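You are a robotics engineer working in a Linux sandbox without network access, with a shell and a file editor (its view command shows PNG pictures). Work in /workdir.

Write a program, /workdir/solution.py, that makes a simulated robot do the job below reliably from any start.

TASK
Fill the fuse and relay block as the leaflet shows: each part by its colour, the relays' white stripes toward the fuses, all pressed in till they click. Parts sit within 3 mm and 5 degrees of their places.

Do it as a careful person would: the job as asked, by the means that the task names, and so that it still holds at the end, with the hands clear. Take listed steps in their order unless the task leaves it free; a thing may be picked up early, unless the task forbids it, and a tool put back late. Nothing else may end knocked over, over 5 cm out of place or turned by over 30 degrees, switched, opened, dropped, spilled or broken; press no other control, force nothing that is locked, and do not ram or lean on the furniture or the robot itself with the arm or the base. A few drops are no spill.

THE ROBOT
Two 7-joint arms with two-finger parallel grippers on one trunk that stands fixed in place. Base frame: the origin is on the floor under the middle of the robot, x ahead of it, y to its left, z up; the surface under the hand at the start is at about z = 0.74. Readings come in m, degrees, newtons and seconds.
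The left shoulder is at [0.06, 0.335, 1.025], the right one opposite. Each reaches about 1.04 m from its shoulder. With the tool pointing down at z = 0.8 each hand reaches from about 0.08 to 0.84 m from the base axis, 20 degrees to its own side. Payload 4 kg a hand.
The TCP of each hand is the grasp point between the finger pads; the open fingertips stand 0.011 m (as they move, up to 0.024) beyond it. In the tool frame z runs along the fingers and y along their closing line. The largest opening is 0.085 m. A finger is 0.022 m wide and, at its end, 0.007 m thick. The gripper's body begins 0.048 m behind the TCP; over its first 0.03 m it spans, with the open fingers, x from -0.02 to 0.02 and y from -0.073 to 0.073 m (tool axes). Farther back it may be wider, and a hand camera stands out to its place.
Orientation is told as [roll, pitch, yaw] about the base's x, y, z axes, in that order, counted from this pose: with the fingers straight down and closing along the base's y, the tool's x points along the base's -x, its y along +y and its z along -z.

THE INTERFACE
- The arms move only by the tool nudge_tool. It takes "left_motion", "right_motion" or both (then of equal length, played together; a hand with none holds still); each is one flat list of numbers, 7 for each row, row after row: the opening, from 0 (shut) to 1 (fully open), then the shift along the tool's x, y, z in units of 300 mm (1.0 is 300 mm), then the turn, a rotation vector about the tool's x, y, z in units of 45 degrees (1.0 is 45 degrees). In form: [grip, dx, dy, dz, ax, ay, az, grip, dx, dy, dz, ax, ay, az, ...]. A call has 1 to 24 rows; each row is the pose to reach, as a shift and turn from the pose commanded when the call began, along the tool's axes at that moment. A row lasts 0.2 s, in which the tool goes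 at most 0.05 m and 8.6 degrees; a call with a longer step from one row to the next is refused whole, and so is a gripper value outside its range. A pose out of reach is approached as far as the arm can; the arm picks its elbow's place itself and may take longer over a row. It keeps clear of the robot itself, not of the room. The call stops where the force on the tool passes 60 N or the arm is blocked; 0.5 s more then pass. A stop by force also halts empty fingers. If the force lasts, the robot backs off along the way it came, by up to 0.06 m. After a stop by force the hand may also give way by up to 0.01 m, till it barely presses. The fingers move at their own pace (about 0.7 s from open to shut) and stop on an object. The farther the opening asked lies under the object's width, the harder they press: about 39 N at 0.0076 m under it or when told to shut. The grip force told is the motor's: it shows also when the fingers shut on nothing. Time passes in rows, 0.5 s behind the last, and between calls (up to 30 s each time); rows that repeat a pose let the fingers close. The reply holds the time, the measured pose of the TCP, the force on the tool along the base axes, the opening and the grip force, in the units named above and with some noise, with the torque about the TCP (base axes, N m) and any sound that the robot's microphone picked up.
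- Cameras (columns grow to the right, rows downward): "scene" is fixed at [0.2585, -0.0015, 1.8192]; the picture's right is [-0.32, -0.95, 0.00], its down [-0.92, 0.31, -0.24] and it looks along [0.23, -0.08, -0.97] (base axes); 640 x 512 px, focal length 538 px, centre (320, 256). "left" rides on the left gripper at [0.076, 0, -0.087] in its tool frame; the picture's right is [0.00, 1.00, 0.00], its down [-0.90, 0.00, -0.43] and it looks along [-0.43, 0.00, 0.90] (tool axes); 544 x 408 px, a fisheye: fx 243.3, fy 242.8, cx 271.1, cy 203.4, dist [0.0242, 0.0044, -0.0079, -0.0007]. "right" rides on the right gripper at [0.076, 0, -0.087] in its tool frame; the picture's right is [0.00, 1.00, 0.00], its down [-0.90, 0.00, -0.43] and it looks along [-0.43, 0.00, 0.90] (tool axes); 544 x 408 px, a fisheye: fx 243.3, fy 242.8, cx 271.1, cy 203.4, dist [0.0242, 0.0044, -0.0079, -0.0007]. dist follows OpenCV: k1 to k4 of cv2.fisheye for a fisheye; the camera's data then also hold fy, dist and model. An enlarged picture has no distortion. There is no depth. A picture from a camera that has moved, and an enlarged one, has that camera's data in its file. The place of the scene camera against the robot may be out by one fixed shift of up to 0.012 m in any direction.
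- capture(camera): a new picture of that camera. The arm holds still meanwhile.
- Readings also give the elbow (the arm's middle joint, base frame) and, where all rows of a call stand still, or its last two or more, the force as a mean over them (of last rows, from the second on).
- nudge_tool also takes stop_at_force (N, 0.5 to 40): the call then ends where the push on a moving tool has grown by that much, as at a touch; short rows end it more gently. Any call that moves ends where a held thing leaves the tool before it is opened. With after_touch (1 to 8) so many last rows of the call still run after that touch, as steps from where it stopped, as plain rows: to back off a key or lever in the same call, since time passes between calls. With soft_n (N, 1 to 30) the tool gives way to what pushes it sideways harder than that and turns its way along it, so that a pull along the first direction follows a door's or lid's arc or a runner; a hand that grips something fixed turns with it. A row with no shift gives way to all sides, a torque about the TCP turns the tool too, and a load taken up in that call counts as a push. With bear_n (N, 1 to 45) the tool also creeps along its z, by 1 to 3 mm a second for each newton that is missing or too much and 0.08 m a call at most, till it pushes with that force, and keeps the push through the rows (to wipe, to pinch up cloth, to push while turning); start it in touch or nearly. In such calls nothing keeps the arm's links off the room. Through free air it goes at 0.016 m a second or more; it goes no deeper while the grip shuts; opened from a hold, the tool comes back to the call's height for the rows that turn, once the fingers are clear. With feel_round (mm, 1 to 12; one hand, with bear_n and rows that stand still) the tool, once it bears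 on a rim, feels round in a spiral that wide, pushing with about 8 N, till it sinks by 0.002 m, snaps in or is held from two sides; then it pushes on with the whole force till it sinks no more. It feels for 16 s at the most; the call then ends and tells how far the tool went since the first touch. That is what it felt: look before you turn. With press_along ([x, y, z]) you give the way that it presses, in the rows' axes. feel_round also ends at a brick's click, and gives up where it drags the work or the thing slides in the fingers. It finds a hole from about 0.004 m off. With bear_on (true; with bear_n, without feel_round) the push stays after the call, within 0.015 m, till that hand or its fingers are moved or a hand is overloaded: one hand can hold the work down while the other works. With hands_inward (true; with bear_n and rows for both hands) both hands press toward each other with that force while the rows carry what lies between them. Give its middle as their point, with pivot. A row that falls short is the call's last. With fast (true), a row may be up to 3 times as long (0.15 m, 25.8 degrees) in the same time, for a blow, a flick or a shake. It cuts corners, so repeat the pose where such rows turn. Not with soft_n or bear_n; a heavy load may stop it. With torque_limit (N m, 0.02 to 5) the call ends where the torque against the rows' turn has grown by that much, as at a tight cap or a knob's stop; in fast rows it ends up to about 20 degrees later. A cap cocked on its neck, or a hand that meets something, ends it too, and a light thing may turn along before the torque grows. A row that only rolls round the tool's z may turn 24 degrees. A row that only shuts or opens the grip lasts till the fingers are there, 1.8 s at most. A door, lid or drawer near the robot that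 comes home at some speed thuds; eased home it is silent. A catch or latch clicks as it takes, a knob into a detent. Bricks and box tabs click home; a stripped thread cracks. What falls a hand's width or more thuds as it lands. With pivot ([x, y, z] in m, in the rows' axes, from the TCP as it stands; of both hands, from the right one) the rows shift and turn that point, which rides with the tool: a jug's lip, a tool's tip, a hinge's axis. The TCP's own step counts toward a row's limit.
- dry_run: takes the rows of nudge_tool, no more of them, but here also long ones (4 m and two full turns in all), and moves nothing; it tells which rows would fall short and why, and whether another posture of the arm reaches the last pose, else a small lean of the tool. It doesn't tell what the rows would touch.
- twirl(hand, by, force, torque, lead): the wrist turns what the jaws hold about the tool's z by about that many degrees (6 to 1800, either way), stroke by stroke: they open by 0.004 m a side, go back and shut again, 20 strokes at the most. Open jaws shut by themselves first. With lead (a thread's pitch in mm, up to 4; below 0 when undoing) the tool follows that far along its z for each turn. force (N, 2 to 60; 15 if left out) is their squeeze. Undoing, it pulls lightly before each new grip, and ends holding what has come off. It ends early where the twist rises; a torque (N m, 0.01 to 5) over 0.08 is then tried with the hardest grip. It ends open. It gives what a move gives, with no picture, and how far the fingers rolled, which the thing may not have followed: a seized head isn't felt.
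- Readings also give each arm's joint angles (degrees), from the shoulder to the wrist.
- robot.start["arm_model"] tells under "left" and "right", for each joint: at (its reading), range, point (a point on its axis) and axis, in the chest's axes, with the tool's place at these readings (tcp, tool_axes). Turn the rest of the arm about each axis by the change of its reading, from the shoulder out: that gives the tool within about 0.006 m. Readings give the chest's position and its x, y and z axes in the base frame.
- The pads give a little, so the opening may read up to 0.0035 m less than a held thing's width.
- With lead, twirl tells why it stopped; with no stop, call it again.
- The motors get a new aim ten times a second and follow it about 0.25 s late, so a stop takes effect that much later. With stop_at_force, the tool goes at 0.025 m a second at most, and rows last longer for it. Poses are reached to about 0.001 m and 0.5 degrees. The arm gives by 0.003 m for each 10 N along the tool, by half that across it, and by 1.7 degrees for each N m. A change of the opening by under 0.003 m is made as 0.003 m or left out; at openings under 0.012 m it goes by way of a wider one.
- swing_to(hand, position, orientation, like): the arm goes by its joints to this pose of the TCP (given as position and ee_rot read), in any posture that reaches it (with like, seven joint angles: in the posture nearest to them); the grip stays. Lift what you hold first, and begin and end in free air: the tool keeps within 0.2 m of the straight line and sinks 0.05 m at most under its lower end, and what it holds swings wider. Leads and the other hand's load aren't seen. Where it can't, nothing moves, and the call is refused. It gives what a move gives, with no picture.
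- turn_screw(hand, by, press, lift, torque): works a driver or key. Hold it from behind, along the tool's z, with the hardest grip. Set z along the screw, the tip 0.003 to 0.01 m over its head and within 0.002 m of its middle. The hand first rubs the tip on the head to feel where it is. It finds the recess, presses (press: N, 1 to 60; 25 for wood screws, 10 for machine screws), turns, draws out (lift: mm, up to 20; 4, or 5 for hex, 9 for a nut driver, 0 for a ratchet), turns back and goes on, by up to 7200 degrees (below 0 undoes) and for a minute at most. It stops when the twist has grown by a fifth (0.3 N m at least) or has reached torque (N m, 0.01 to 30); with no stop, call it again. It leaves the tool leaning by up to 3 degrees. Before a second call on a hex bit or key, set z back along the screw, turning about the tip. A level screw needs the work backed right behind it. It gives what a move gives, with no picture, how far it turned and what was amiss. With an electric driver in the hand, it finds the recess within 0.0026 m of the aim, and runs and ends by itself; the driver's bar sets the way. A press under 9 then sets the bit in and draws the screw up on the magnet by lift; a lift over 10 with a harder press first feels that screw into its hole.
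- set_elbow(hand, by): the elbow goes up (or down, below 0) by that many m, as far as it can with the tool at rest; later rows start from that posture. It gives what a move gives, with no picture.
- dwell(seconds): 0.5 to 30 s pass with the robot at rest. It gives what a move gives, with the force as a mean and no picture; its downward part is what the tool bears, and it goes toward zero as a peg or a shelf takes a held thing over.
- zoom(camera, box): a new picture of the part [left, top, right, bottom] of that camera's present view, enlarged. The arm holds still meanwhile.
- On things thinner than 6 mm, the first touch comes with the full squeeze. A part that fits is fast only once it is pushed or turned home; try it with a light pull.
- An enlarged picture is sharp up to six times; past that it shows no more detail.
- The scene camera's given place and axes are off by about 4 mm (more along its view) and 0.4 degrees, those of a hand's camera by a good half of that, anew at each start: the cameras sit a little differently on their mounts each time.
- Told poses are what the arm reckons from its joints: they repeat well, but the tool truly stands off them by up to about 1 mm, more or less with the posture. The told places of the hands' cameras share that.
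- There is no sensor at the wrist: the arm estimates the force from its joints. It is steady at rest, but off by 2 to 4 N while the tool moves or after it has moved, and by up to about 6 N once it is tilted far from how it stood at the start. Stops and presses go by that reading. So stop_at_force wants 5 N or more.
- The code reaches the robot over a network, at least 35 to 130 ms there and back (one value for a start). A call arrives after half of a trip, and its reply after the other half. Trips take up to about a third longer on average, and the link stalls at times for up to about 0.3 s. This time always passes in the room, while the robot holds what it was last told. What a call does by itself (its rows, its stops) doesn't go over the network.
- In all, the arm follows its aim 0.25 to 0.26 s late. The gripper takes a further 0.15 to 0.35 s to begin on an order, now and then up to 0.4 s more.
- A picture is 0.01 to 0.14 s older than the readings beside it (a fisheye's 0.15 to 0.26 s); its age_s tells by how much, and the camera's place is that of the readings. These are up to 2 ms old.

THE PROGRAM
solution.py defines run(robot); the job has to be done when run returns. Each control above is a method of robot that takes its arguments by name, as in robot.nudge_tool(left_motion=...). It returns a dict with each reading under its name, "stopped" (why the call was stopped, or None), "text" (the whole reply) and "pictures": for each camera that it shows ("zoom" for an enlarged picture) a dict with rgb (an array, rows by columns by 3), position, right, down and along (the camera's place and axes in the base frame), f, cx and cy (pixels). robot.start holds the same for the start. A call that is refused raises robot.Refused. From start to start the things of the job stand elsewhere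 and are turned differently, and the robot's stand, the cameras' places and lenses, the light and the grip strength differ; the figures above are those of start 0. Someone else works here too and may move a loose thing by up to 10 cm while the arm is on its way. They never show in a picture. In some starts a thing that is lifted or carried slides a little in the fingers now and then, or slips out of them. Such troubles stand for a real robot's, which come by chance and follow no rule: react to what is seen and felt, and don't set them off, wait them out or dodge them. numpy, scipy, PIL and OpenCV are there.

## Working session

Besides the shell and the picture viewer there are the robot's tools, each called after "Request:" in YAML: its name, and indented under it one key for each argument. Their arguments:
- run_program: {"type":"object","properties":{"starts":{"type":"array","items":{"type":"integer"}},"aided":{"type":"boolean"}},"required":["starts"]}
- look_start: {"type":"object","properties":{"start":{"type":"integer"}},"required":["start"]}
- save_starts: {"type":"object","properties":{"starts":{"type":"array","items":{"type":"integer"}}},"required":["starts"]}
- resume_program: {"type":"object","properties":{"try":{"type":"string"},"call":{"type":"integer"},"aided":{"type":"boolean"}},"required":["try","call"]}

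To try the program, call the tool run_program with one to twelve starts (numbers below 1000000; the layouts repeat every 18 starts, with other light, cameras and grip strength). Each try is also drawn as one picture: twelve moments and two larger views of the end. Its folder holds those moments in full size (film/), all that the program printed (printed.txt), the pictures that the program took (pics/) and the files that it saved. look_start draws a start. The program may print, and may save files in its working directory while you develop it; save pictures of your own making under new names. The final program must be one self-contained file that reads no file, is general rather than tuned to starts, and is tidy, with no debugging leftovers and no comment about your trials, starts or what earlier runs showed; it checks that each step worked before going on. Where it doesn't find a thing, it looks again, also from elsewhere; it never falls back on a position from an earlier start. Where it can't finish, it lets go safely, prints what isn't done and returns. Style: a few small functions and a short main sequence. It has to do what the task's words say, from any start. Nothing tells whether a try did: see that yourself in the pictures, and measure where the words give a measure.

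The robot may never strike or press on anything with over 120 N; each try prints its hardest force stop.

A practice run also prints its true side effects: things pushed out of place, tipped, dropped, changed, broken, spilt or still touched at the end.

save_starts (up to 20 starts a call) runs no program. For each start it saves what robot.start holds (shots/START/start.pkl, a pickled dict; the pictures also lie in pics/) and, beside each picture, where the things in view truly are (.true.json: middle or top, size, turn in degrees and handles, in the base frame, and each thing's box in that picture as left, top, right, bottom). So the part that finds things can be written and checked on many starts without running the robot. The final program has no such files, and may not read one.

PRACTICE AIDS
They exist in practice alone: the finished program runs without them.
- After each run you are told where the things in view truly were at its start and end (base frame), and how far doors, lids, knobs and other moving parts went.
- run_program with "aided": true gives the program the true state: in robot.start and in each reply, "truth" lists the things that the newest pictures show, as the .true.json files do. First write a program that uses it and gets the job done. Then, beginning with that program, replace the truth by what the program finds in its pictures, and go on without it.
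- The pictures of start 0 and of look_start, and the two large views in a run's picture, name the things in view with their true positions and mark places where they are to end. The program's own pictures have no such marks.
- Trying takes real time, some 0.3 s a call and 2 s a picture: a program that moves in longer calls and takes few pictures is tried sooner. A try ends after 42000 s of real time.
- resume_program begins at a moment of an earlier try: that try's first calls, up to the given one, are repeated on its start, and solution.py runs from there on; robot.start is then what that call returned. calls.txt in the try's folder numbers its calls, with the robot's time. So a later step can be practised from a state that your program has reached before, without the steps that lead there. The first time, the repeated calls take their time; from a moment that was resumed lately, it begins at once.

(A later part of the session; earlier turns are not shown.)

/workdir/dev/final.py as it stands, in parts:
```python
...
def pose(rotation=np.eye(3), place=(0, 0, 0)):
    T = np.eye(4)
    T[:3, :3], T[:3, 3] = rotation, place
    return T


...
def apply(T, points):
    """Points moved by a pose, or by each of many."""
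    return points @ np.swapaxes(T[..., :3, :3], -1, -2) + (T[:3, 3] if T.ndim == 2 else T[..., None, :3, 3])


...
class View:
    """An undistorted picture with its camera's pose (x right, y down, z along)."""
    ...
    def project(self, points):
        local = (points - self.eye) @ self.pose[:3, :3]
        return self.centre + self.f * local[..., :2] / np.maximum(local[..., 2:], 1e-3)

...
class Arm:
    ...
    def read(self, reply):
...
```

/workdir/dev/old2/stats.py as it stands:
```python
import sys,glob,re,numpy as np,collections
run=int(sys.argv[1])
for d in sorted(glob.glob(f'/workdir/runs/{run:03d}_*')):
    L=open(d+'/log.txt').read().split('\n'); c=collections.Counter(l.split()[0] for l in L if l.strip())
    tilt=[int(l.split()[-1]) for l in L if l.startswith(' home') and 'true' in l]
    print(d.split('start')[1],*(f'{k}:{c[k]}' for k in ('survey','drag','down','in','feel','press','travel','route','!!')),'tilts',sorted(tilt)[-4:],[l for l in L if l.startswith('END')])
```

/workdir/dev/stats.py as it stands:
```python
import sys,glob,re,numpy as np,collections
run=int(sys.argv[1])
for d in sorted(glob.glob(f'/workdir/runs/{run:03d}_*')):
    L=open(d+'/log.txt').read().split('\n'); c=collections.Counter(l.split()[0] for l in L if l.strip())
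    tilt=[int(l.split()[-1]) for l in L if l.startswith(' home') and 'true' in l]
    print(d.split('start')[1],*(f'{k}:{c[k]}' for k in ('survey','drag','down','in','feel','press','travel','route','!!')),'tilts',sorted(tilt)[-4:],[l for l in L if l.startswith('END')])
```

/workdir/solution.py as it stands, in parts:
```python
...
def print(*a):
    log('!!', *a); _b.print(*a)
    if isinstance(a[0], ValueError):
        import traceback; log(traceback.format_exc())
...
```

```bash
cd /workdir/dev; cat hm.py; python hm.py 24 25 | tail -50; ls /workdir; df -h /workdir | tail -1
```

```text
import sys,glob,re,numpy as np
def nums(s): return [float(x) for x in re.findall(r'-?\d+\.?\d*',s)]
for run in map(int,sys.argv[1:]):
  for d in sorted(glob.glob(f'/workdir/runs/{run:03d}_*')):
    L=open(d+'/log.txt').read().split('\n')
    for i,l in enumerate(L):
        m=re.match(r'\d+ (\w+) (\w+) \d (\w+) (\w) \[(\d+), (\d+)\]',l)
        if m: job=m.groups()
        if l.startswith(' home'):
            n=nums(l)
            if np.linalg.norm(n[2:5])>2.5 or np.linalg.norm(n[5:8])>3.5: print(run,d.split('start')[1],L[i+1].strip(),*job[:2],n)
24 217 #78 pink cartridge [471.0, 0.94, -0.8, 0.9, 5.8, -1.0, -3.8, -0.2]
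24 360 #17 grey relay [672.0, 0.91, -0.1, -1.0, 2.6, -3.1, -1.0, -0.0]
24 360 #92 yellow cartridge [426.0, 0.94, -0.5, -1.3, 2.9, -0.7, -3.0, 0.1]
24 360 #106 red cartridge [449.0, 0.95, 0.4, 1.4, 2.5, -1.4, 2.7, 1.0]
24 366 #41 red blade [491.0, 0.83, 1.0, 0.1, 2.6, -0.2, 0.8, -0.0]
24 366 #45 green blade [468.0, 0.81, 0.8, -0.2, 2.1, -0.4, 3.5, -1.2]
24 366 #92 red cartridge [333.0, 0.87, 0.3, -1.1, 2.2, 2.5, -3.0, 1.2]
24 366 #93 red cartridge [363.0, 0.87, 0.5, -3.2, 4.8, -2.8, 2.8, -0.8]
24 366 #98 white plug [566.0, 0.91, 0.7, -0.9, 4.0, 3.7, -0.5, -0.2]
24 367 #13 blue relay [946.0, 0.88, 0.6, -0.2, -0.5, -0.2, -4.4, -0.8]
24 367 #124 red blade [347.0, 0.92, 1.5, -0.6, 4.2, -1.8, -0.3, 0.4]
24 367 #165 pink cartridge [198.0, 0.7, 1.0, -0.8, 3.8, -178.9, 1.8, -1.1]
24 367 #181 red cartridge [253.0, 0.9, 0.1, -0.1, 2.8, -178.0, -1.4, 6.8]
24 367 #187 white plug [117.0, 0.53, -1.3, 0.5, -2.7, 0.5, -0.2, 0.9]
24 367 #194 brown plug [317.0, 0.63, -0.3, 1.8, -2.2, 1.0, 1.0, 1.0]
24 368 #9 blue relay [1045.0, 0.94, 0.3, -0.5, 1.0, -3.3, -1.6, 0.0]
24 368 #42 green blade [505.0, 0.86, 0.3, -0.7, 3.8, 0.0, -0.3, 0.1]
24 368 #92 red cartridge [364.0, 0.88, -0.0, -2.3, 3.6, -2.9, 2.4, -1.3]
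24 368 #102 brown plug [610.0, 0.89, -0.1, -0.6, 4.3, 0.1, 0.1, 0.2]
24 373 #7 black relay [663.0, 0.82, -1.1, -1.3, 2.6, -2.3, -1.8, -0.2]
24 373 #79 pink cartridge [357.0, 0.84, -1.1, -1.4, 3.4, -0.5, -3.4, 0.7]
24 373 #104 white plug [556.0, 0.92, 0.7, 0.9, 4.5, -3.6, -0.1, 0.4]
24 376 #16 grey relay [755.0, 0.92, -0.4, -1.5, 2.7, -3.9, -1.6, -0.5]
24 376 #36 yellow blade [325.0, 0.66, -0.1, 2.5, 4.2, 10.4, 2.5, -1.6]
24 376 #67 blue blade [299.0, 0.64, -0.0, -1.8, 2.5, -10.9, 1.6, 0.9]
25 543 #57 orange blade [462.0, 0.84, -0.9, 0.2, 1.6, 0.4, -3.9, 1.0]
25 543 #99 red cartridge [308.0, 0.86, -0.2, -0.7, 2.4, -1.6, -1.6, 0.1]
25 543 #112 white plug [469.0, 0.91, -1.1, -0.6, 3.6, 2.8, 0.2, 0.1]
25 544 #89 yellow cartridge [260.0, 0.91, 0.2, 0.2, 2.6, 178.7, -0.4, -7.8]
25 544 #95 pink cartridge [244.0, 0.81, 2.0, 0.0, 1.8, 179.0, -0.7, 3.2]
25 545 #14 grey relay [754.0, 0.93, -0.3, -1.3, 2.3, -1.7, 0.9, -0.0]
25 545 #24 blue relay [1015.0, 0.94, 0.3, -0.4, 0.9, -3.4, -0.9, -0.5]
25 545 #90 red cartridge [332.0, 0.89, -0.1, -0.3, 1.1, 4.5, -0.8, -0.9]
25 545 #96 white plug [761.0, 0.93, 1.1, 0.7, 4.4, -3.6, 0.8, 0.3]
25 547 #16 blue relay [1062.0, 0.97, -0.4, -1.0, 4.2, -0.1, -0.5, 0.2]
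25 550 #14 blue relay [928.0, 0.88, -0.1, -1.9, 4.0, -5.5, -1.2, 0.2]
25 550 #33 blue relay [775.0, 0.73, 0.7, -0.2, -0.3, 0.2, -3.6, -1.7]
25 552 #21 black relay [517.0, 0.73, -0.3, 1.0, -0.6, 3.9, -0.4, -1.7]
25 552 #39 red blade [318.0, 0.92, 0.9, 0.9, 3.4, 1.4, 0.0, -0.1]
25 552 #40 red blade [317.0, 0.92, 0.8, 0.5, 3.2, 1.2, 0.3, -0.2]
25 552 #90 red cartridge [347.0, 0.94, 1.0, 0.0, 1.6, -179.2, 1.8, -0.8]
25 552 #91 red cartridge [353.0, 0.95, 0.8, 0.2, 0.1, -179.7, 1.6, -0.1]
25 554 #71 yellow cartridge [411.0, 0.94, -0.4, -1.5, 4.0, -1.6, -3.3, 1.1]
25 554 #85 red cartridge [428.0, 0.96, -0.4, -1.4, 2.5, -0.9, -2.4, 1.5]
25 555 #65 green cartridge [394.0, 0.91, -0.9, -1.8, 3.8, -3.9, -1.4, -0.2]
25 555 #79 yellow cartridge [426.0, 0.95, 0.6, -1.3, 2.1, -0.7, 1.1, 1.0]
25 555 #87 pink cartridge [400.0, 0.86, -0.3, -1.2, 6.5, 1.3, -2.9, -0.2]
25 557 #4 black relay [650.0, 0.83, 0.5, -0.6, 0.1, -3.5, 0.2, -0.2]
25 557 #20 black relay [562.0, 0.79, -0.1, -0.4, -0.8, -4.2, 0.0, -0.5]
25 557 #74 green cartridge [446.0, 0.93, 0.7, 1.7, 2.3, 1.4, -1.1, 0.7]
dev
pics
runs
shots
solution.py
start0
truth.txt
/dev/vda        252G  4.7G   77G   6% /
```

```bash
cd /workdir/dev; ls ../runs | cut -d_ -f1 | uniq -c | tail -12; for r in 19 20 22; do python stats.py $r; done; cat pairs.py; python pairs.py 20 | head -60; grep -n "no press" ../runs/02[45]_*/log.txt | head -30
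```

```text
      1 012
     12 013
      6 014
      9 015
      2 016
      9 017
      1 018
      8 019
      8 020
     10 023
     10 024
     10 025
82 survey:2 drag:0 down:27 in:18 feel:0 press:72 travel:0 route:0 !!:1 tilts [2, 2, 2, 4] ['END 18 1783.2 258MB 207s']
83 survey:2 drag:0 down:23 in:18 feel:0 press:68 travel:0 route:0 !!:1 tilts [1, 1, 1, 4] ['END 18 1685.5 265MB 266s']
84 survey:2 drag:0 down:22 in:17 feel:0 press:68 travel:0 route:40 !!:2 tilts [1, 1, 1, 2] ['END 17 1805.7 257MB 264s']
85 survey:6 drag:0 down:31 in:18 feel:0 press:72 travel:3 route:0 !!:5 tilts [1, 2, 6, 6] ['END 18 2464.6 256MB 473s']
86 survey:3 drag:0 down:18 in:16 feel:3 press:44 travel:40 route:54 !!:29 tilts [1, 2, 3, 4] ['END 12 1522.7 256MB 305s']
87 survey:3 drag:0 down:29 in:20 feel:0 press:76 travel:1 route:1 !!:2 tilts [2, 2, 3, 4] ['END 18 2117.3 268MB 299s']
88 survey:10 drag:0 down:29 in:19 feel:0 press:72 travel:1 route:0 !!:9 tilts [1, 2, 3, 5] ['END 18 2571.4 267MB 869s']
89 survey:1 drag:0 down:27 in:18 feel:0 press:72 travel:0 route:0 !!:0 tilts [2, 2, 3, 6] ['END 18 1787.0 263MB 164s']
102 survey:40 drag:0 down:13 in:27 feel:18 press:0 travel:1 route:0 !!:58 tilts [] ['END 0 4575.8 262MB 3292s elbows 0.983 1.147']
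104 survey:10 drag:2 down:37 in:18 feel:0 press:45 travel:0 route:0 !!:9 tilts [2, 3, 6, 7] ['END 18 2767.2 257MB 693s elbows 1.137 1.01']
90 survey:10 drag:0 down:38 in:19 feel:0 press:54 travel:3 route:0 !!:9 tilts [1, 1, 2, 3] ['END 18 2763.0 260MB 748s elbows 1.03 1.131']
91 survey:16 drag:0 down:34 in:17 feel:0 press:51 travel:3 route:0 !!:17 tilts [1, 2, 2, 8] ['END 17 3084.3 260MB 870s elbows 1.0479 1.068']
92 survey:11 drag:1 down:36 in:19 feel:1 press:54 travel:2 route:2 !!:10 tilts [2, 2, 2, 4] ['END 18 2909.9 256MB 846s elbows 1.041 1.105']
93 survey:8 drag:10 down:36 in:17 feel:0 press:48 travel:0 route:1 !!:9 tilts [1, 2, 3, 6] ['END 16 2753.2 263MB 773s elbows 1.0739 1.042']
97 survey:8 drag:0 down:35 in:18 feel:0 press:48 travel:1 route:0 !!:7 tilts [2, 4, 5, 5] ['END 18 2465.6 266MB 609s elbows 1.0289 1.0439']
98 survey:6 drag:0 down:28 in:18 feel:0 press:54 travel:0 route:0 !!:5 tilts [1, 1, 2, 5] ['END 18 2140.1 256MB 559s elbows 1.095 1.143']
import sys,glob,re,numpy as np,collections
def vecs(l): return [np.array(v.replace(',',' ').split(),float) for v in re.findall(r'\[([^\]]*)\]',l)]
R=collections.defaultdict(list); stage=collections.defaultdict(list); drops=0
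for d in sorted(glob.glob(f'/workdir/runs/{int(sys.argv[1]):03d}_*')):
    for l in open(d+'/log.txt'):
        w=l.split()
        if w and w[0].isdigit(): kind=w[2]; tt=[]; st=None; tool=vecs(l)[0][1]; name=' '.join(w[:4])
        if w[:1] in (['bear'],['eased'],['press'],['more']) and w[-1]!='0' and st is None: st=w[0][0]+(w[1] if w[0] in('bear','press') else ''); stage[kind].append(st)
        if w[:1]==['home'] and 'true' in l:
            tt.append(int(w[-1]))
            if len(tt)==2:
                R[kind,st[0] if st else '-'].append(tuple(tt))
                if max(tt)>3: print(d[-2:],name,tool,st,tt)
for k,v in sorted(R.items()): print(k,len(v),'mean',np.mean(v,0).round(2),'max',np.max(v,0))
for k,v in stage.items(): print(k,sorted(collections.Counter(v).items()))
04 1747 pink cartridge 1 37.0 p20 [6, 0]
04 2382 pink cartridge 3 30.0 p20 [7, 0]
91 1583 green cartridge 0 52.0 p20 [8, 1]
92 1848 green cartridge 0 30.0 p20 [4, 0]
93 1671 green cartridge 0 38.0 p20 [6, 0]
97 469 blue relay 4 8.0 p32 [5, 0]
97 1871 pink cartridge 3 0.0 b22 [4, 0]
97 1956 red cartridge 4 30.0 p20 [5, 0]
98 1781 pink cartridge 3 30.0 p20 [5, 0]
('blade', 'b') 40 mean [0.48 0.  ] max [1 0]
('blade', 'e') 1 mean [1. 0.] max [1 0]
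('blade', 'p') 1 mean [1. 1.] max [1 1]
('cartridge', 'b') 26 mean [1.58 0.08] max [4 1]
('cartridge', 'p') 9 mean [5.11 0.11] max [8 1]
('relay', 'b') 28 mean [0.46 0.  ] max [2 0]
('relay', 'e') 1 mean [1. 0.] max [1 0]
('relay', 'p') 1 mean [5. 0.] max [5 0]
relay [('b22', 1), ('b30', 32), ('e', 1), ('p32', 1)]
blade [('b22', 5), ('b30', 35), ('e', 1), ('p32', 1)]
cartridge [('b15', 4), ('b22', 12), ('b30', 10), ('p20', 8), ('p32', 1)]
plug [('b22', 7), ('b30', 2), ('p20', 1), ('p32', 1)]
../runs/024_start367/log.txt:83: no press
../runs/024_start367/log.txt:99: no press
../runs/024_start371/log.txt:98: no press
../runs/024_start371/log.txt:120: no press
../runs/025_start544/log.txt:82: no press
../runs/025_start544/log.txt:98: no press
../runs/025_start544/log.txt:135: no press
../runs/025_start547/log.txt:104: no press
../runs/025_start547/log.txt:120: no press
../runs/025_start547/log.txt:143: no press
../runs/025_start549/log.txt:76: no press
../runs/025_start549/log.txt:92: no press
../runs/025_start549/log.txt:115: no press
../runs/025_start554/log.txt:76: no press
../runs/025_start554/log.txt:92: no press
../runs/025_start554/log.txt:107: no press
```

```bash
cd /workdir/dev; cat strip.py; cat build.sh; ls ../runs/025_start543; head -c 1500 ../shots/3/pics/*scene*.true.json
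```

```text
"""writes final.py: the dev files without debug statements"""
import ast,re
src=''.join(open(f).read() for f in 'a_geom.py b_view.py c_arm.py d_models.py e_find.py f_plan.py g_work.py'.split())
lines=src.split('\n'); drop=set(); DEBUG={'log','keep','dump','heard','stands_home'}
def is_dbg(n): return isinstance(n,ast.Expr) and isinstance(n.value,ast.Call) and getattr(n.value.func,'id','') in DEBUG
for n in ast.walk(ast.parse(src)):
    if is_dbg(n) or isinstance(n,ast.If) and not n.orelse and all(map(is_dbg,n.body)): drop|=set(range(n.lineno-1,n.end_lineno))
    if isinstance(n,ast.FunctionDef) and n.name=='stands_home': drop|=set(range(n.lineno-1,n.end_lineno+2))
    if isinstance(n,ast.FunctionDef) and n.name=='state': drop|=set(range(n.lineno-2,n.end_lineno))
out='\n'.join(l for i,l in enumerate(lines) if i not in drop and '# DEBUG' not in l)
out=re.sub(r'\b_stopped = ','',out).rstrip('\n')+'\n'
tree=ast.parse(out); open('final.py','w').write(out)
import builtins,symtable
top=symtable.symtable(out,'f','exec'); G={s.get_name() for s in top.get_symbols() if s.is_assigned() or s.is_imported() or s.is_namespace()}
used={n.id for n in ast.walk(tree) if isinstance(n,ast.Name) and isinstance(n.ctx,ast.Load)}
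def walk(t):
    for s in t.get_symbols():
        if s.is_global() and s.is_referenced() and s.get_name() not in G and not hasattr(builtins,s.get_name()): print('undefined',s.get_name(),t.get_name())
    for c in t.get_children(): walk(c)
walk(top); print('unused globals',G-used)
for f in ast.walk(tree):
    if isinstance(f,ast.FunctionDef):
        N=[n for n in ast.walk(f) if isinstance(n,ast.Name)]; u=({n.id for n in N if isinstance(n.ctx,ast.Store)}|{a.arg for a in f.args.args})-{n.id for n in N if isinstance(n.ctx,ast.Load)}-{'_','self'}
        if u: print('unused in',f.name,u)
A=[n for n in ast.walk(tree) if isinstance(n,ast.Attribute)]; L={n.attr for n in A if isinstance(n.ctx,ast.Load)}
print('unused attrs',({n.attr for n in A if isinstance(n.ctx,ast.Store)}|{m.name for c in tree.body if isinstance(c,ast.ClassDef) for m in c.body if isinstance(m,ast.FunctionDef) and m.name[0]!='_'})-L)
print(out.count('\n'),'lines; longest',max(map(len,out.split('\n'))),'; long functions',sorted((f.end_lineno-f.lineno+1,f.name) for f in ast.walk(tree) if isinstance(f,ast.FunctionDef))[-8:])
cd /workdir/dev; cat a_geom.py b_view.py c_arm.py d_models.py e_find.py f_plan.py g_work.py z_debug.py $1 > ../solution.py; python -c "import ast;ast.parse(open('../solution.py').read())"
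calls.txt
film
film.png
log.txt
pics
printed.txt
shots.pkl
solution.py
survey1.pkl
survey2.pkl
{"time_s": 0.0, "things": [{"name": "black cube relay", "centre": [0.522, 0.507, 0.754], "size": [0.028, 0.028, 0.038], "yaw": 129.0, "tilt": 90, "foot_top_z": [0.74, 0.768], "box": [257, 397, 271, 418]}, {"name": "blue cube relay", "centre": [0.724, 0.469, 0.754], "size": [0.028, 0.028, 0.038], "yaw": 159.0, "tilt": 90, "foot_top_z": [0.74, 0.768], "box": [194, 345, 211, 364]}, {"name": "grey cube relay", "centre": [0.585, 0.355, 0.766], "size": [0.028, 0.028, 0.038], "yaw": -90.0, "tilt": 0, "foot_top_z": [0.747, 0.785], "box": [272, 335, 288, 354]}, {"name": "black cube relay", "centre": [0.776, 0.353, 0.754], "size": [0.028, 0.028, 0.038], "yaw": -28.0, "tilt": 90, "foot_top_z": [0.74, 0.768], "box": [211, 308, 226, 326]}, {"name": "blue cube relay", "centre": [0.705, 0.251, 0.754], "size": [0.028, 0.028, 0.038], "yaw": 160.0, "tilt": 90, "foot_top_z": [0.74, 0.768], "box": [264, 296, 272, 309]}, {"name": "yellow blade fuse", "centre": [0.516, -0.193, 0.763], "size": [0.009, 0.028, 0.034], "yaw": -86.0, "tilt": 0, "foot_top_z": [0.746, 0.78], "box": [410, 220, 421, 231]}, {"name": "red blade fuse", "centre": [0.805, -0.161, 0.744], "size": [0.009, 0.028, 0.034], "yaw": 143.0, "tilt": 90, "foot_top_z": [0.74, 0.749], "box": [315, 198, 327, 207]}, {"name": "green blade fuse", "centre": [0.69, -0.101, 0.744], "size": [0.009, 0.028, 0.034], "yaw": -71.0, "tilt": 90, "foot_top_z": [0.74, 0.749], "box": [338, 224, 350, 232]}, {"name": "orange blade fuse", "centre": [0.676, -0.3
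```

```bash
cd /workdir/dev; head -5 a_geom.py
python - <<'E'
s=open('a_geom.py').read()
doc='''"""Fills the fuse and relay block: relays, blade fuses, cartridge fuses, then the two plugs.

The hand cameras look the table over, and models of the things are fitted to their pictures. Each part is
taken (set down and taken anew where it lies badly), measured in the fingers, led into its socket and pressed
till it clicks. Whenever a step fails, the table is looked over anew.
"""
'''
if not s.startswith('"""'): open('a_geom.py','w').write(doc+s)
E
cat > y_check.py <<'E'


_run = run
def run(robot):
    global Workplace
    W, kept = Workplace, []
    def Workplace(r):
        kept.append(W(r)); return kept[0]
    _run(robot)
    place = kept[0]; seen = {}
    view = View(robot.start['pictures']['scene'])
    for y in (0.08, 0, -0.08, -0.15):
        px = view.project(apply(place.block.pose, np.array([[x, y + dy, 0] for x in (-0.08, 0.08) for dy in (-0.03, 0.03)])))
        t = robot.zoom(camera='scene', box=[int(v) for v in (*px.min(0), *px.max(0))]).get('truth') or []
        for x in (t['things'] if isinstance(t, dict) else t):
            seen[x['name'], tuple(x.get('centre', ()))] = x
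    with open('end.txt', 'w') as f:
        print('block', place.block.pose.round(4).tolist(), file=f)
        for x in seen.values():
            print(x['name'], x.get('centre'), x.get('yaw'), x.get('tilt'), x.get('foot_top_z'), file=f)
E
python strip.py; cat final.py y_check.py > ../solution.py
```

```text
import copy
import functools
import itertools

import cv2
unused globals set()
unused attrs set()
1618 lines; longest 135 ; long functions [(21, 'find_parts'), (22, 'find_fixture'), (22, 'postures'), (24, 'calibrate'), (25, 'take'), (26, 'grasp_costs'), (27, 'press'), (29, 'insert')]
```

Request:
run_program:
  starts: [720,721,724,727,728,729,731,733,734,736]
  aided: true

```text
start 720: the program ran to its end; ended at 2016 s after 1104 calls; force stops 0; side effects: none; picture: runs/026_start720/film.png
truly, at the start (base frame, m): black cube relay middle [0.549, 0.368, 0.754], turned -132.0 degrees; blue cube relay middle [0.711, 0.345, 0.754], turned -122.0 degrees; grey cube relay middle [0.591, 0.19, 0.766], turned -91.0 degrees; black cube relay middle [0.647, 0.189, 0.766], turned -91.0 degrees; blue cube relay middle [0.646, 0.133, 0.766], turned -91.0 degrees; yellow blade fuse middle [0.536, -0.387, 0.763], turned -84.0 degrees; red blade fuse middle [0.726, -0.437, 0.744], turned -136.0 degrees; green blade fuse middle [0.697, -0.26, 0.744], turned -3.0 degrees; orange blade fuse middle [0.542, -0.442, 0.763], turned -84.0 degrees; yellow blade fuse middle [0.674, -0.367, 0.744], turned -1.0 degrees; blue blade fuse middle [0.46, -0.171, 0.744], turned 147.0 degrees; green cartridge fuse middle [0.501, -0.434, 0.765], turned 162.0 degrees; pink cartridge fuse middle [0.586, 0.118, 0.765], turned -12.0 degrees; yellow cartridge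 fuse middle [0.503, 0.095, 0.747], turned 81.0 degrees; pink cartridge fuse middle [0.438, -0.294, 0.747], turned 46.0 degrees; red cartridge fuse middle [0.479, -0.37, 0.765], turned 1.0 degrees
truly, at the end (base frame, m): black cube relay middle [0.641, 0.036, 0.793], turned -90.0 degrees; blue cube relay middle [0.641, -0.01, 0.793], turned -90.0 degrees; grey cube relay middle [0.641, -0.056, 0.793], turned -90.0 degrees; black cube relay middle [0.641, -0.102, 0.793], turned -90.0 degrees; blue cube relay middle [0.641, -0.148, 0.793], turned -90.0 degrees; yellow blade fuse middle [0.585, -0.113, 0.79], turned -90.0 degrees; red blade fuse middle [0.585, 0.001, 0.79], turned 90.0 degrees; green blade fuse middle [0.585, -0.037, 0.79], turned 90.0 degrees; orange blade fuse middle [0.585, -0.075, 0.79], turned -90.0 degrees; yellow blade fuse middle [0.585, 0.039, 0.79], turned -90.0 degrees; blue blade fuse middle [0.585, -0.151, 0.79], turned 90.0 degrees; green cartridge fuse middle [0.531, 0.036, 0.789], turned 91.0 degrees; pink cartridge fuse middle [0.531, -0.01, 0.789], turned 91.0 degrees; yellow cartridge fuse middle [0.531, -0.056, 0.789], turned -91.0 degrees; pink cartridge fuse middle [0.531, -0.102, 0.789], turned 90.0 degrees; red cartridge fuse middle [0.531, -0.148, 0.789], turned -88.0 degrees
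the yellow cartridge slipped out

start 721: the program ran to its end; ended at 2005 s after 1171 calls; force stops 0; side effects: none; picture: runs/026_start721/film.png
truly, at the start (base frame, m): black cube relay middle [0.586, 0.529, 0.754], turned -157.0 degrees; blue cube relay middle [0.768, 0.446, 0.754], turned 61.0 degrees; grey cube relay middle [0.562, 0.42, 0.766], turned -91.0 degrees; black cube relay middle [0.685, 0.409, 0.754], turned 124.0 degrees; blue cube relay middle [0.617, 0.363, 0.766], turned -91.0 degrees; yellow blade fuse middle [0.547, -0.156, 0.763], turned -90.0 degrees; red blade fuse middle [0.798, -0.213, 0.744], turned -53.0 degrees; green blade fuse middle [0.703, -0.055, 0.744], turned -156.0 degrees; orange blade fuse middle [0.487, -0.328, 0.744], turned -69.0 degrees; yellow blade fuse middle [0.827, -0.147, 0.744], turned 25.0 degrees; blue blade fuse middle [0.547, -0.1, 0.763], turned -90.0 degrees; green cartridge fuse middle [0.487, -0.269, 0.747], turned -176.0 degrees; pink cartridge fuse middle [0.548, 0.339, 0.765], turned -34.0 degrees; yellow cartridge fuse middle [0.511, 0.348, 0.765], turned 16.0 degrees; pink cartridge fuse middle [0.472, -0.115, 0.765], turned 147.0 degrees; red cartridge fuse middle [0.491, -0.156, 0.772], turned -90.0 degrees
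truly, at the end (base frame, m): black cube relay middle [0.641, 0.236, 0.793], turned -90.0 degrees; blue cube relay middle [0.641, 0.19, 0.793], turned -90.0 degrees; grey cube relay middle [0.641, 0.144, 0.793], turned -90.0 degrees; black cube relay middle [0.641, 0.098, 0.793], turned -90.0 degrees; blue cube relay middle [0.641, 0.052, 0.793], turned -90.0 degrees; yellow blade fuse middle [0.585, 0.087, 0.79], turned 90.0 degrees; red blade fuse middle [0.585, 0.201, 0.79], turned -90.0 degrees; green blade fuse middle [0.585, 0.163, 0.79], turned -90.0 degrees; orange blade fuse middle [0.585, 0.125, 0.79], turned -90.0 degrees; yellow blade fuse middle [0.585, 0.239, 0.79], turned -90.0 degrees; blue blade fuse middle [0.585, 0.049, 0.79], turned 90.0 degrees; green cartridge fuse middle [0.531, 0.236, 0.789], turned -89.0 degrees; pink cartridge fuse middle [0.531, 0.19, 0.789], turned -91.0 degrees; yellow cartridge fuse middle [0.531, 0.144, 0.789], turned 90.0 degrees; pink cartridge fuse middle [0.531, 0.098, 0.789], turned 90.0 degrees; red cartridge fuse middle [0.531, 0.052, 0.789], turned -92.0 degrees
no hold on the black relay
the green cartridge slipped out
the hand met something

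start 724: the program ran to its end; ended at 1765 s after 992 calls; force stops 0; side effects: none; picture: runs/026_start724/film.png
truly, at the start (base frame, m): black cube relay middle [0.604, 0.339, 0.766], turned -84.0 degrees; blue cube relay middle [0.681, 0.443, 0.754], turned 120.0 degrees; grey cube relay middle [0.609, 0.283, 0.766], turned -84.0 degrees; black cube relay middle [0.745, 0.262, 0.754], turned 146.0 degrees; blue cube relay middle [0.771, 0.199, 0.754], turned -52.0 degrees; yellow blade fuse middle [0.635, -0.265, 0.763], turned -90.0 degrees; red blade fuse middle [0.772, -0.34, 0.744], turned 171.0 degrees; green blade fuse middle [0.683, -0.161, 0.745], turned 108.0 degrees; orange blade fuse middle [0.502, -0.311, 0.744], turned 64.0 degrees; yellow blade fuse middle [0.881, -0.221, 0.744], turned 22.0 degrees; blue blade fuse middle [0.644, -0.159, 0.744], turned 132.0 degrees; green cartridge fuse middle [0.582, -0.381, 0.747], turned -180.0 degrees; pink cartridge fuse middle [0.642, 0.243, 0.765], turned -86.0 degrees; yellow cartridge fuse middle [0.489, 0.195, 0.747], turned 157.0 degrees; pink cartridge fuse middle [0.546, -0.162, 0.747], turned 144.0 degrees; red cartridge fuse middle [0.519, -0.29, 0.75], turned -102.0 degrees
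truly, at the end (base frame, m): black cube relay middle [0.691, 0.136, 0.793], turned -90.0 degrees; blue cube relay middle [0.691, -0.048, 0.793], turned -90.0 degrees; grey cube relay middle [0.691, 0.044, 0.793], turned -90.0 degrees; black cube relay middle [0.691, -0.002, 0.793], turned -90.0 degrees; blue cube relay middle [0.691, 0.09, 0.793], turned -91.0 degrees; yellow blade fuse middle [0.635, -0.013, 0.79], turned 90.0 degrees; red blade fuse middle [0.635, 0.101, 0.79], turned -90.0 degrees; orange blade fuse middle [0.635, 0.025, 0.79], turned -90.0 degrees; yellow blade fuse middle [0.635, 0.139, 0.79], turned -90.0 degrees; blue blade fuse middle [0.635, -0.051, 0.79], turned -90.0 degrees; green cartridge fuse middle [0.581, 0.136, 0.789], turned 90.0 degrees; yellow cartridge fuse middle [0.581, 0.044, 0.789], turned -89.0 degrees; pink cartridge fuse middle [0.581, 0.09, 0.789], turned 91.0 degrees; red cartridge fuse middle [0.581, -0.048, 0.789], turned -89.0 degrees; white harness plug middle [0.675, -0.099, 0.799], turned 90.0 degrees; brown harness plug middle [0.595, -0.099, 0.799], turned -91.0 degrees

start 727: the program ran to its end; ended at 1947 s after 1148 calls; force stops 0; side effects: none; picture: runs/026_start727/film.png
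truly, at the start (base frame, m): black cube relay middle [0.587, 0.341, 0.766], turned -80.0 degrees; blue cube relay middle [0.627, 0.452, 0.754], turned -11.0 degrees; grey cube relay middle [0.597, 0.286, 0.766], turned -80.0 degrees; black cube relay middle [0.749, 0.29, 0.754], turned -86.0 degrees; blue cube relay middle [0.769, 0.16, 0.754], turned -82.0 degrees; yellow blade fuse middle [0.635, -0.265, 0.763], turned -90.0 degrees; red blade fuse middle [0.691, -0.321, 0.763], turned -90.0 degrees; green blade fuse middle [0.773, -0.114, 0.744], turned 154.0 degrees; orange blade fuse middle [0.506, -0.407, 0.744], turned -79.0 degrees; yellow blade fuse middle [0.691, -0.265, 0.763], turned -90.0 degrees; blue blade fuse middle [0.635, -0.209, 0.763], turned -90.0 degrees; green cartridge fuse middle [0.544, -0.378, 0.749], turned 103.0 degrees; pink cartridge fuse middle [0.606, 0.231, 0.772], turned -80.0 degrees; yellow cartridge fuse middle [0.543, 0.228, 0.765], turned -42.0 degrees; pink cartridge fuse middle [0.582, -0.161, 0.747], turned 66.0 degrees; red cartridge fuse middle [0.48, -0.292, 0.747], turned 12.0 degrees
truly, at the end (base frame, m): black cube relay middle [0.691, -0.002, 0.793], turned -90.0 degrees; blue cube relay middle [0.691, -0.048, 0.793], turned -90.0 degrees; grey cube relay middle [0.691, 0.044, 0.794], turned -90.0 degrees; black cube relay middle [0.691, 0.136, 0.793], turned -90.0 degrees; blue cube relay middle [0.691, 0.09, 0.793], turned -90.0 degrees; yellow blade fuse middle [0.635, -0.013, 0.79], turned 90.0 degrees; red blade fuse middle [0.635, 0.101, 0.79], turned -90.0 degrees; green blade fuse middle [0.635, 0.063, 0.79], turned -90.0 degrees; orange blade fuse middle [0.635, 0.025, 0.79], turned -90.0 degrees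; yellow blade fuse middle [0.635, 0.139, 0.79], turned -90.0 degrees; blue blade fuse middle [0.635, -0.051, 0.79], turned -90.0 degrees; green cartridge fuse middle [0.581, 0.136, 0.789], turned 89.0 degrees; pink cartridge fuse middle [0.581, -0.002, 0.789], turned -89.0 degrees; yellow cartridge fuse middle [0.581, 0.044, 0.789], turned 91.0 degrees; pink cartridge fuse middle [0.581, 0.09, 0.789], turned 92.0 degrees; red cartridge fuse middle [0.581, -0.048, 0.789], turned 89.0 degrees
no hold on the black relay
the brown plug slipped out

start 728: the program ran to its end; ended at 2911 s after 2127 calls; force stops 0; side effects: wj maxi on the floor; picture: runs/026_start728/film.png
truly, at the start (base frame, m): black cube relay middle [0.585, 0.261, 0.766], turned -90.0 degrees; blue cube relay middle [0.641, 0.261, 0.766], turned -90.0 degrees; grey cube relay middle [0.585, 0.205, 0.766], turned -90.0 degrees; black cube relay middle [0.641, 0.205, 0.766], turned -90.0 degrees; blue cube relay middle [0.641, 0.149, 0.766], turned -90.0 degrees; yellow blade fuse middle [0.585, -0.365, 0.763], turned -90.0 degrees; red blade fuse middle [0.548, -0.488, 0.744], turned 154.0 degrees; green blade fuse middle [0.641, -0.309, 0.763], turned -90.0 degrees; orange blade fuse middle [0.585, -0.421, 0.763], turned -90.0 degrees; yellow blade fuse middle [0.641, -0.365, 0.763], turned -90.0 degrees; blue blade fuse middle [0.591, -0.246, 0.744], turned -164.0 degrees; green cartridge fuse middle [0.433, -0.399, 0.747], turned 12.0 degrees; pink cartridge fuse middle [0.606, 0.083, 0.747], turned -49.0 degrees; yellow cartridge fuse middle [0.452, 0.084, 0.747], turned 176.0 degrees; pink cartridge fuse middle [0.429, -0.293, 0.747], turned -5.0 degrees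; red cartridge fuse middle [0.456, -0.335, 0.747], turned -57.0 degrees
truly, at the end (base frame, m): black cube relay middle [0.641, -0.102, 0.793], turned -90.0 degrees; blue cube relay middle [0.641, -0.148, 0.793], turned -90.0 degrees; grey cube relay middle [0.641, -0.056, 0.793], turned -90.0 degrees; black cube relay middle [0.641, 0.036, 0.793], turned -91.0 degrees; blue cube relay middle [0.641, -0.01, 0.793], turned -90.0 degrees; yellow blade fuse middle [0.585, 0.039, 0.79], turned -90.0 degrees; red blade fuse middle [0.585, 0.001, 0.79], turned 90.0 degrees; green blade fuse middle [0.585, -0.037, 0.79], turned -90.0 degrees; orange blade fuse middle [0.585, -0.075, 0.79], turned -90.0 degrees; yellow blade fuse middle [0.585, -0.113, 0.79], turned -90.0 degrees; green cartridge fuse middle [0.531, 0.036, 0.789], turned 89.0 degrees; pink cartridge fuse middle [0.531, -0.102, 0.789], turned 91.0 degrees; yellow cartridge fuse middle [0.531, -0.056, 0.789], turned 91.0 degrees; pink cartridge fuse middle [0.531, -0.01, 0.789], turned 89.0 degrees; red cartridge fuse middle [0.531, -0.148, 0.789], turned 90.0 degrees; white harness plug middle [0.625, -0.199, 0.799], turned 90.0 degrees
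the blue blade slipped out
a blade is not found
a blade is not found
a blade is not found
a blade is not found
a blade is not found
a blade is not found
a blade is not found
a blade is not found
a blade is not found
a blade is not found
a blade is not found
a blade is not found
a blade is not found
a blade is not found
a blade is not found
a blade is not found
a blade is not found
a blade is not found
a blade is not found
Not done: the blue blade in socket 6 of its row.

start 729: the program ran to its end; ended at 1889 s after 1076 calls; force stops 0; side effects: none; picture: runs/026_start729/film.png
truly, at the start (base frame, m): black cube relay middle [0.641, 0.388, 0.766], turned -89.0 degrees; blue cube relay middle [0.828, 0.29, 0.754], turned 63.0 degrees; grey cube relay middle [0.641, 0.332, 0.766], turned -89.0 degrees; black cube relay middle [0.697, 0.333, 0.766], turned -89.0 degrees; blue cube relay middle [0.7, 0.206, 0.754], turned 175.0 degrees; yellow blade fuse middle [0.635, -0.265, 0.763], turned -90.0 degrees; red blade fuse middle [0.869, -0.301, 0.744], turned 76.0 degrees; green blade fuse middle [0.761, -0.213, 0.744], turned 105.0 degrees; orange blade fuse middle [0.699, -0.414, 0.744], turned 46.0 degrees; yellow blade fuse middle [0.768, -0.147, 0.744], turned -6.0 degrees; blue blade fuse middle [0.635, -0.209, 0.763], turned -90.0 degrees; green cartridge fuse middle [0.514, -0.374, 0.747], turned -74.0 degrees; pink cartridge fuse middle [0.612, 0.199, 0.749], turned -134.0 degrees; yellow cartridge fuse middle [0.528, 0.274, 0.747], turned -49.0 degrees; pink cartridge fuse middle [0.559, -0.159, 0.747], turned -159.0 degrees; red cartridge fuse middle [0.535, -0.301, 0.747], turned -28.0 degrees
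truly, at the end (base frame, m): black cube relay middle [0.691, -0.002, 0.793], turned -90.0 degrees; blue cube relay middle [0.691, 0.09, 0.793], turned -90.0 degrees; grey cube relay middle [0.691, 0.044, 0.793], turned -90.0 degrees; black cube relay middle [0.691, 0.136, 0.793], turned -90.0 degrees; blue cube relay middle [0.691, -0.048, 0.794], turned -90.0 degrees; yellow blade fuse middle [0.635, -0.013, 0.79], turned 90.0 degrees; red blade fuse middle [0.635, 0.101, 0.79], turned -90.0 degrees; green blade fuse middle [0.635, 0.063, 0.79], turned 90.0 degrees; orange blade fuse middle [0.635, 0.025, 0.79], turned -90.0 degrees; yellow blade fuse middle [0.635, 0.139, 0.79], turned 90.0 degrees; blue blade fuse middle [0.635, -0.051, 0.79], turned -90.0 degrees; green cartridge fuse middle [0.581, 0.136, 0.789], turned 90.0 degrees; pink cartridge fuse middle [0.581, -0.002, 0.789], turned -88.0 degrees; yellow cartridge fuse middle [0.581, 0.044, 0.788], turned 91.0 degrees; pink cartridge fuse middle [0.581, 0.09, 0.789], turned 91.0 degrees; red cartridge fuse middle [0.581, -0.048, 0.789], turned 91.0 degrees
the red cartridge slipped out

start 731: the program ran to its end; ended at 1691 s after 1002 calls; force stops 0; side effects: none; picture: runs/026_start731/film.png
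truly, at the start (base frame, m): black cube relay middle [0.635, 0.411, 0.766], turned -90.0 degrees; blue cube relay middle [0.782, 0.391, 0.754], turned 93.0 degrees; grey cube relay middle [0.635, 0.355, 0.766], turned -90.0 degrees; black cube relay middle [0.691, 0.355, 0.766], turned -90.0 degrees; blue cube relay middle [0.787, 0.202, 0.754], turned 63.0 degrees; yellow blade fuse middle [0.588, -0.186, 0.763], turned -72.0 degrees; red blade fuse middle [0.84, -0.309, 0.744], turned 175.0 degrees; green blade fuse middle [0.786, -0.152, 0.744], turned 46.0 degrees; orange blade fuse middle [0.613, -0.356, 0.744], turned 128.0 degrees; yellow blade fuse middle [0.641, -0.169, 0.763], turned -72.0 degrees; blue blade fuse middle [0.57, -0.133, 0.763], turned -72.0 degrees; green cartridge fuse middle [0.541, -0.337, 0.747], turned -31.0 degrees; pink cartridge fuse middle [0.669, 0.24, 0.747], turned -25.0 degrees; yellow cartridge fuse middle [0.51, 0.323, 0.749], turned -175.0 degrees; pink cartridge fuse middle [0.525, -0.165, 0.765], turned -24.0 degrees; red cartridge fuse middle [0.529, -0.241, 0.765], turned 167.0 degrees
truly, at the end (base frame, m): black cube relay middle [0.691, 0.186, 0.793], turned -90.0 degrees; blue cube relay middle [0.691, 0.14, 0.793], turned -90.0 degrees; grey cube relay middle [0.691, 0.094, 0.793], turned -90.0 degrees; black cube relay middle [0.691, 0.048, 0.793], turned -91.0 degrees; blue cube relay middle [0.691, 0.002, 0.793], turned -90.0 degrees; yellow blade fuse middle [0.635, 0.037, 0.79], turned 90.0 degrees; red blade fuse middle [0.635, 0.151, 0.79], turned -90.0 degrees; green blade fuse middle [0.635, 0.113, 0.79], turned -90.0 degrees; orange blade fuse middle [0.635, 0.075, 0.79], turned -90.0 degrees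; yellow blade fuse middle [0.635, 0.189, 0.79], turned 90.0 degrees; blue blade fuse middle [0.635, -0.001, 0.79], turned 90.0 degrees; green cartridge fuse middle [0.581, 0.186, 0.789], turned 90.0 degrees; pink cartridge fuse middle [0.581, 0.048, 0.789], turned 90.0 degrees; yellow cartridge fuse middle [0.581, 0.094, 0.789], turned 90.0 degrees; pink cartridge fuse middle [0.581, 0.14, 0.789], turned 89.0 degrees; red cartridge fuse middle [0.581, 0.002, 0.789], turned 92.0 degrees
no hold on the green cartridge

start 733: the program ran to its end; ended at 2024 s after 1190 calls; force stops 0; side effects: none; picture: runs/026_start733/film.png
truly, at the start (base frame, m): black cube relay middle [0.649, 0.342, 0.754], turned -135.0 degrees; blue cube relay middle [0.796, 0.152, 0.754], turned -94.0 degrees; grey cube relay middle [0.585, 0.205, 0.766], turned -90.0 degrees; black cube relay middle [0.712, 0.213, 0.754], turned 104.0 degrees; blue cube relay middle [0.641, 0.149, 0.766], turned -90.0 degrees; yellow blade fuse middle [0.585, -0.365, 0.763], turned -90.0 degrees; red blade fuse middle [0.491, -0.518, 0.744], turned 167.0 degrees; green blade fuse middle [0.687, -0.271, 0.744], turned 131.0 degrees; orange blade fuse middle [0.598, -0.534, 0.744], turned -133.0 degrees; yellow blade fuse middle [0.693, -0.342, 0.744], turned 109.0 degrees; blue blade fuse middle [0.461, -0.171, 0.744], turned 118.0 degrees; green cartridge fuse middle [0.52, -0.448, 0.765], turned 103.0 degrees; pink cartridge fuse middle [0.589, 0.138, 0.765], turned -167.0 degrees; yellow cartridge fuse middle [0.472, 0.123, 0.747], turned 94.0 degrees; pink cartridge fuse middle [0.524, -0.263, 0.754], turned 167.0 degrees; red cartridge fuse middle [0.456, -0.331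, 0.747], turned 156.0 degrees
truly, at the end (base frame, m): black cube relay middle [0.641, -0.102, 0.793], turned -90.0 degrees; blue cube relay middle [0.641, -0.148, 0.793], turned -90.0 degrees; grey cube relay middle [0.641, -0.056, 0.793], turned -90.0 degrees; black cube relay middle [0.641, 0.036, 0.793], turned -90.0 degrees; blue cube relay middle [0.641, -0.01, 0.793], turned -90.0 degrees; yellow blade fuse middle [0.585, -0.113, 0.79], turned -90.0 degrees; red blade fuse middle [0.585, 0.001, 0.79], turned -90.0 degrees; green blade fuse middle [0.585, -0.037, 0.79], turned -90.0 degrees; orange blade fuse middle [0.585, -0.075, 0.79], turned -90.0 degrees; yellow blade fuse middle [0.585, 0.039, 0.79], turned 90.0 degrees; blue blade fuse middle [0.585, -0.151, 0.79], turned -90.0 degrees; green cartridge fuse middle [0.531, 0.036, 0.789], turned 90.0 degrees; pink cartridge fuse middle [0.531, -0.01, 0.789], turned 91.0 degrees; yellow cartridge fuse middle [0.531, -0.056, 0.789], turned 90.0 degrees; pink cartridge fuse middle [0.531, -0.102, 0.789], turned -90.0 degrees; red cartridge fuse middle [0.531, -0.148, 0.789], turned 90.0 degrees
the blue relay slipped out
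no hold on the red cartridge

start 734: the program ran to its end; ended at 1819 s after 1033 calls; force stops 0; side effects: none; picture: runs/026_start734/film.png
truly, at the start (base frame, m): black cube relay middle [0.672, 0.402, 0.766], turned -78.0 degrees; blue cube relay middle [0.727, 0.413, 0.766], turned -78.0 degrees; grey cube relay middle [0.683, 0.347, 0.766], turned -78.0 degrees; black cube relay middle [0.738, 0.358, 0.766], turned -78.0 degrees; blue cube relay middle [0.768, 0.188, 0.754], turned 103.0 degrees; yellow blade fuse middle [0.63, -0.258, 0.763], turned -86.0 degrees; red blade fuse middle [0.766, -0.43, 0.744], turned 81.0 degrees; green blade fuse middle [0.681, -0.198, 0.763], turned -86.0 degrees; orange blade fuse middle [0.605, -0.396, 0.744], turned 110.0 degrees; yellow blade fuse middle [0.685, -0.254, 0.763], turned -86.0 degrees; blue blade fuse middle [0.625, -0.202, 0.763], turned -86.0 degrees; green cartridge fuse middle [0.529, -0.326, 0.754], turned -79.0 degrees; pink cartridge fuse middle [0.696, 0.274, 0.765], turned -41.0 degrees; yellow cartridge fuse middle [0.483, 0.231, 0.747], turned -29.0 degrees; pink cartridge fuse middle [0.533, -0.244, 0.758], turned -114.0 degrees; red cartridge fuse middle [0.574, -0.262, 0.772], turned -86.0 degrees
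truly, at the end (base frame, m): black cube relay middle [0.691, -0.002, 0.794], turned -90.0 degrees; blue cube relay middle [0.691, -0.048, 0.794], turned -90.0 degrees; grey cube relay middle [0.691, 0.044, 0.794], turned -90.0 degrees; black cube relay middle [0.691, 0.136, 0.793], turned -90.0 degrees; blue cube relay middle [0.691, 0.09, 0.793], turned -90.0 degrees; yellow blade fuse middle [0.635, 0.139, 0.79], turned -90.0 degrees; red blade fuse middle [0.635, 0.101, 0.79], turned -90.0 degrees; green blade fuse middle [0.635, 0.063, 0.79], turned -90.0 degrees; orange blade fuse middle [0.635, 0.025, 0.79], turned -90.0 degrees; yellow blade fuse middle [0.635, -0.013, 0.79], turned 90.0 degrees; blue blade fuse middle [0.635, -0.051, 0.79], turned -90.0 degrees; green cartridge fuse middle [0.581, 0.136, 0.789], turned -91.0 degrees; pink cartridge fuse middle [0.581, 0.09, 0.789], turned 91.0 degrees; yellow cartridge fuse middle [0.581, 0.044, 0.789], turned 89.0 degrees; pink cartridge fuse middle [0.581, -0.002, 0.789], turned -91.0 degrees; red cartridge fuse middle [0.581, -0.048, 0.789], turned -90.0 degrees
no hold on the blue relay
the pink cartridge slipped out

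start 736: the program ran to its end; ended at 3261 s after 2313 calls; force stops 0; side effects: wj maxi on the floor; picture: runs/026_start736/film.png
truly, at the start (base frame, m): black cube relay middle [0.564, 0.391, 0.754], turned 17.0 degrees; blue cube relay middle [0.598, 0.331, 0.766], turned -102.0 degrees; grey cube relay middle [0.531, 0.288, 0.766], turned -102.0 degrees; black cube relay middle [0.844, 0.242, 0.754], turned 82.0 degrees; blue cube relay middle [0.699, 0.136, 0.754], turned -39.0 degrees; yellow blade fuse middle [0.585, -0.265, 0.763], turned -90.0 degrees; red blade fuse middle [0.711, -0.202, 0.744], turned 111.0 degrees; green blade fuse middle [0.696, -0.067, 0.744], turned -177.0 degrees; orange blade fuse middle [0.694, -0.394, 0.744], turned -31.0 degrees; yellow blade fuse middle [0.717, -0.308, 0.744], turned 61.0 degrees; blue blade fuse middle [0.603, -0.144, 0.744], turned 0.0 degrees; green cartridge fuse middle [0.483, -0.309, 0.747], turned 102.0 degrees; pink cartridge fuse middle [0.536, 0.187, 0.758], turned 123.0 degrees; yellow cartridge fuse middle [0.403, 0.231, 0.749], turned 163.0 degrees; pink cartridge fuse middle [0.556, -0.196, 0.765], turned -74.0 degrees; red cartridge fuse middle [0.546, -0.244, 0.765], turned -39.0 degrees
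truly, at the end (base frame, m): black cube relay middle [0.641, -0.002, 0.793], turned -90.0 degrees; blue cube relay middle [0.641, 0.09, 0.793], turned -91.0 degrees; grey cube relay middle [0.641, 0.044, 0.793], turned -89.0 degrees; black cube relay middle [0.641, 0.136, 0.793], turned -90.0 degrees; blue cube relay middle [0.641, -0.048, 0.793], turned -90.0 degrees; yellow blade fuse middle [0.585, -0.013, 0.79], turned -90.0 degrees; red blade fuse middle [0.585, 0.101, 0.79], turned 90.0 degrees; orange blade fuse middle [0.585, 0.025, 0.79], turned -90.0 degrees; yellow blade fuse middle [0.585, 0.139, 0.79], turned -90.0 degrees; green cartridge fuse middle [0.531, 0.136, 0.789], turned 90.0 degrees; pink cartridge fuse middle [0.531, -0.002, 0.788], turned -89.0 degrees; yellow cartridge fuse middle [0.531, 0.044, 0.789], turned 89.0 degrees; pink cartridge fuse middle [0.531, 0.09, 0.789], turned 92.0 degrees; red cartridge fuse middle [0.531, -0.048, 0.789], turned 89.0 degrees; white harness plug middle [0.625, -0.099, 0.799], turned -90.0 degrees; brown harness plug middle [0.545, -0.099, 0.799], turned 90.0 degrees
no hold on the black relay
the green blade slipped out
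a blade is not found
a blade is not found
a blade is not found
a blade is not found
a blade is not found
a blade is not found
a blade is not found
a blade is not found
a blade is not found
a blade is not found
a blade is not found
a blade is not found
a blade is not found
a blade is not found
a blade is not found
a blade is not found
a blade is not found
a blade is not found
a blade is not found
Not done: the green blade in socket 3 of its row.
```

```bash
cd /workdir/runs; ls 026_start728; grep -n -i -E "left the|slip|thud|lost" 026_start*/calls.txt | cut -c1-400 | head -30; sed -n 1,5p 026_start728/calls.txt | cut -c1-500; for s in 026_start*; do echo $s $(awk 'NR>1' $s/end.txt | grep -E "relay|fuse|plug" | sed -E 's/.*\] (-?[0-9.]+) ([0-9A-Za-z]+) \[.*/\2/' | tr '\n' ' '); done
```

```text
calls.txt
end.txt
film
film.png
pics
printed.txt
solution.py
1 4.8 s nudge_tool
2 9.5 s nudge_tool
3 14.3 s nudge_tool
4 18.9 s nudge_tool
5 19.1 s zoom
026_start720 0 0 0 0 0 0 0 0 0 0 0 0 0 0 1 0
026_start721 1 1 1 1 1 1 1 1 0 2 0 0 0 0 0 0
026_start724 0 1 0 0 0 0 0 0 0 0 0 0 1 0 0 0
026_start727 0 0 0 0 0 0 0 0 0 0 0 0 0 0 0 0
026_start728 0 0 0 0 0 0 0 0 0 0 90 0 0 0 0 0
026_start729 1 0 1 0 1 0 0 0 0 1 0 0 0 1 0 0
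026_start731 1 1 0 0 0 1 0 0 1 0 0 0 0 0 0 0
026_start733 0 0 0 0 0 0 0 0 0 0 0 0 0 0 0 0
026_start734 1 1 1 0 0 0 0 0 0 0 0 0 0 0 0 0
026_start736 1 0 0 0 0 0 0 90 0 0 0 0 1 0 0 0
```

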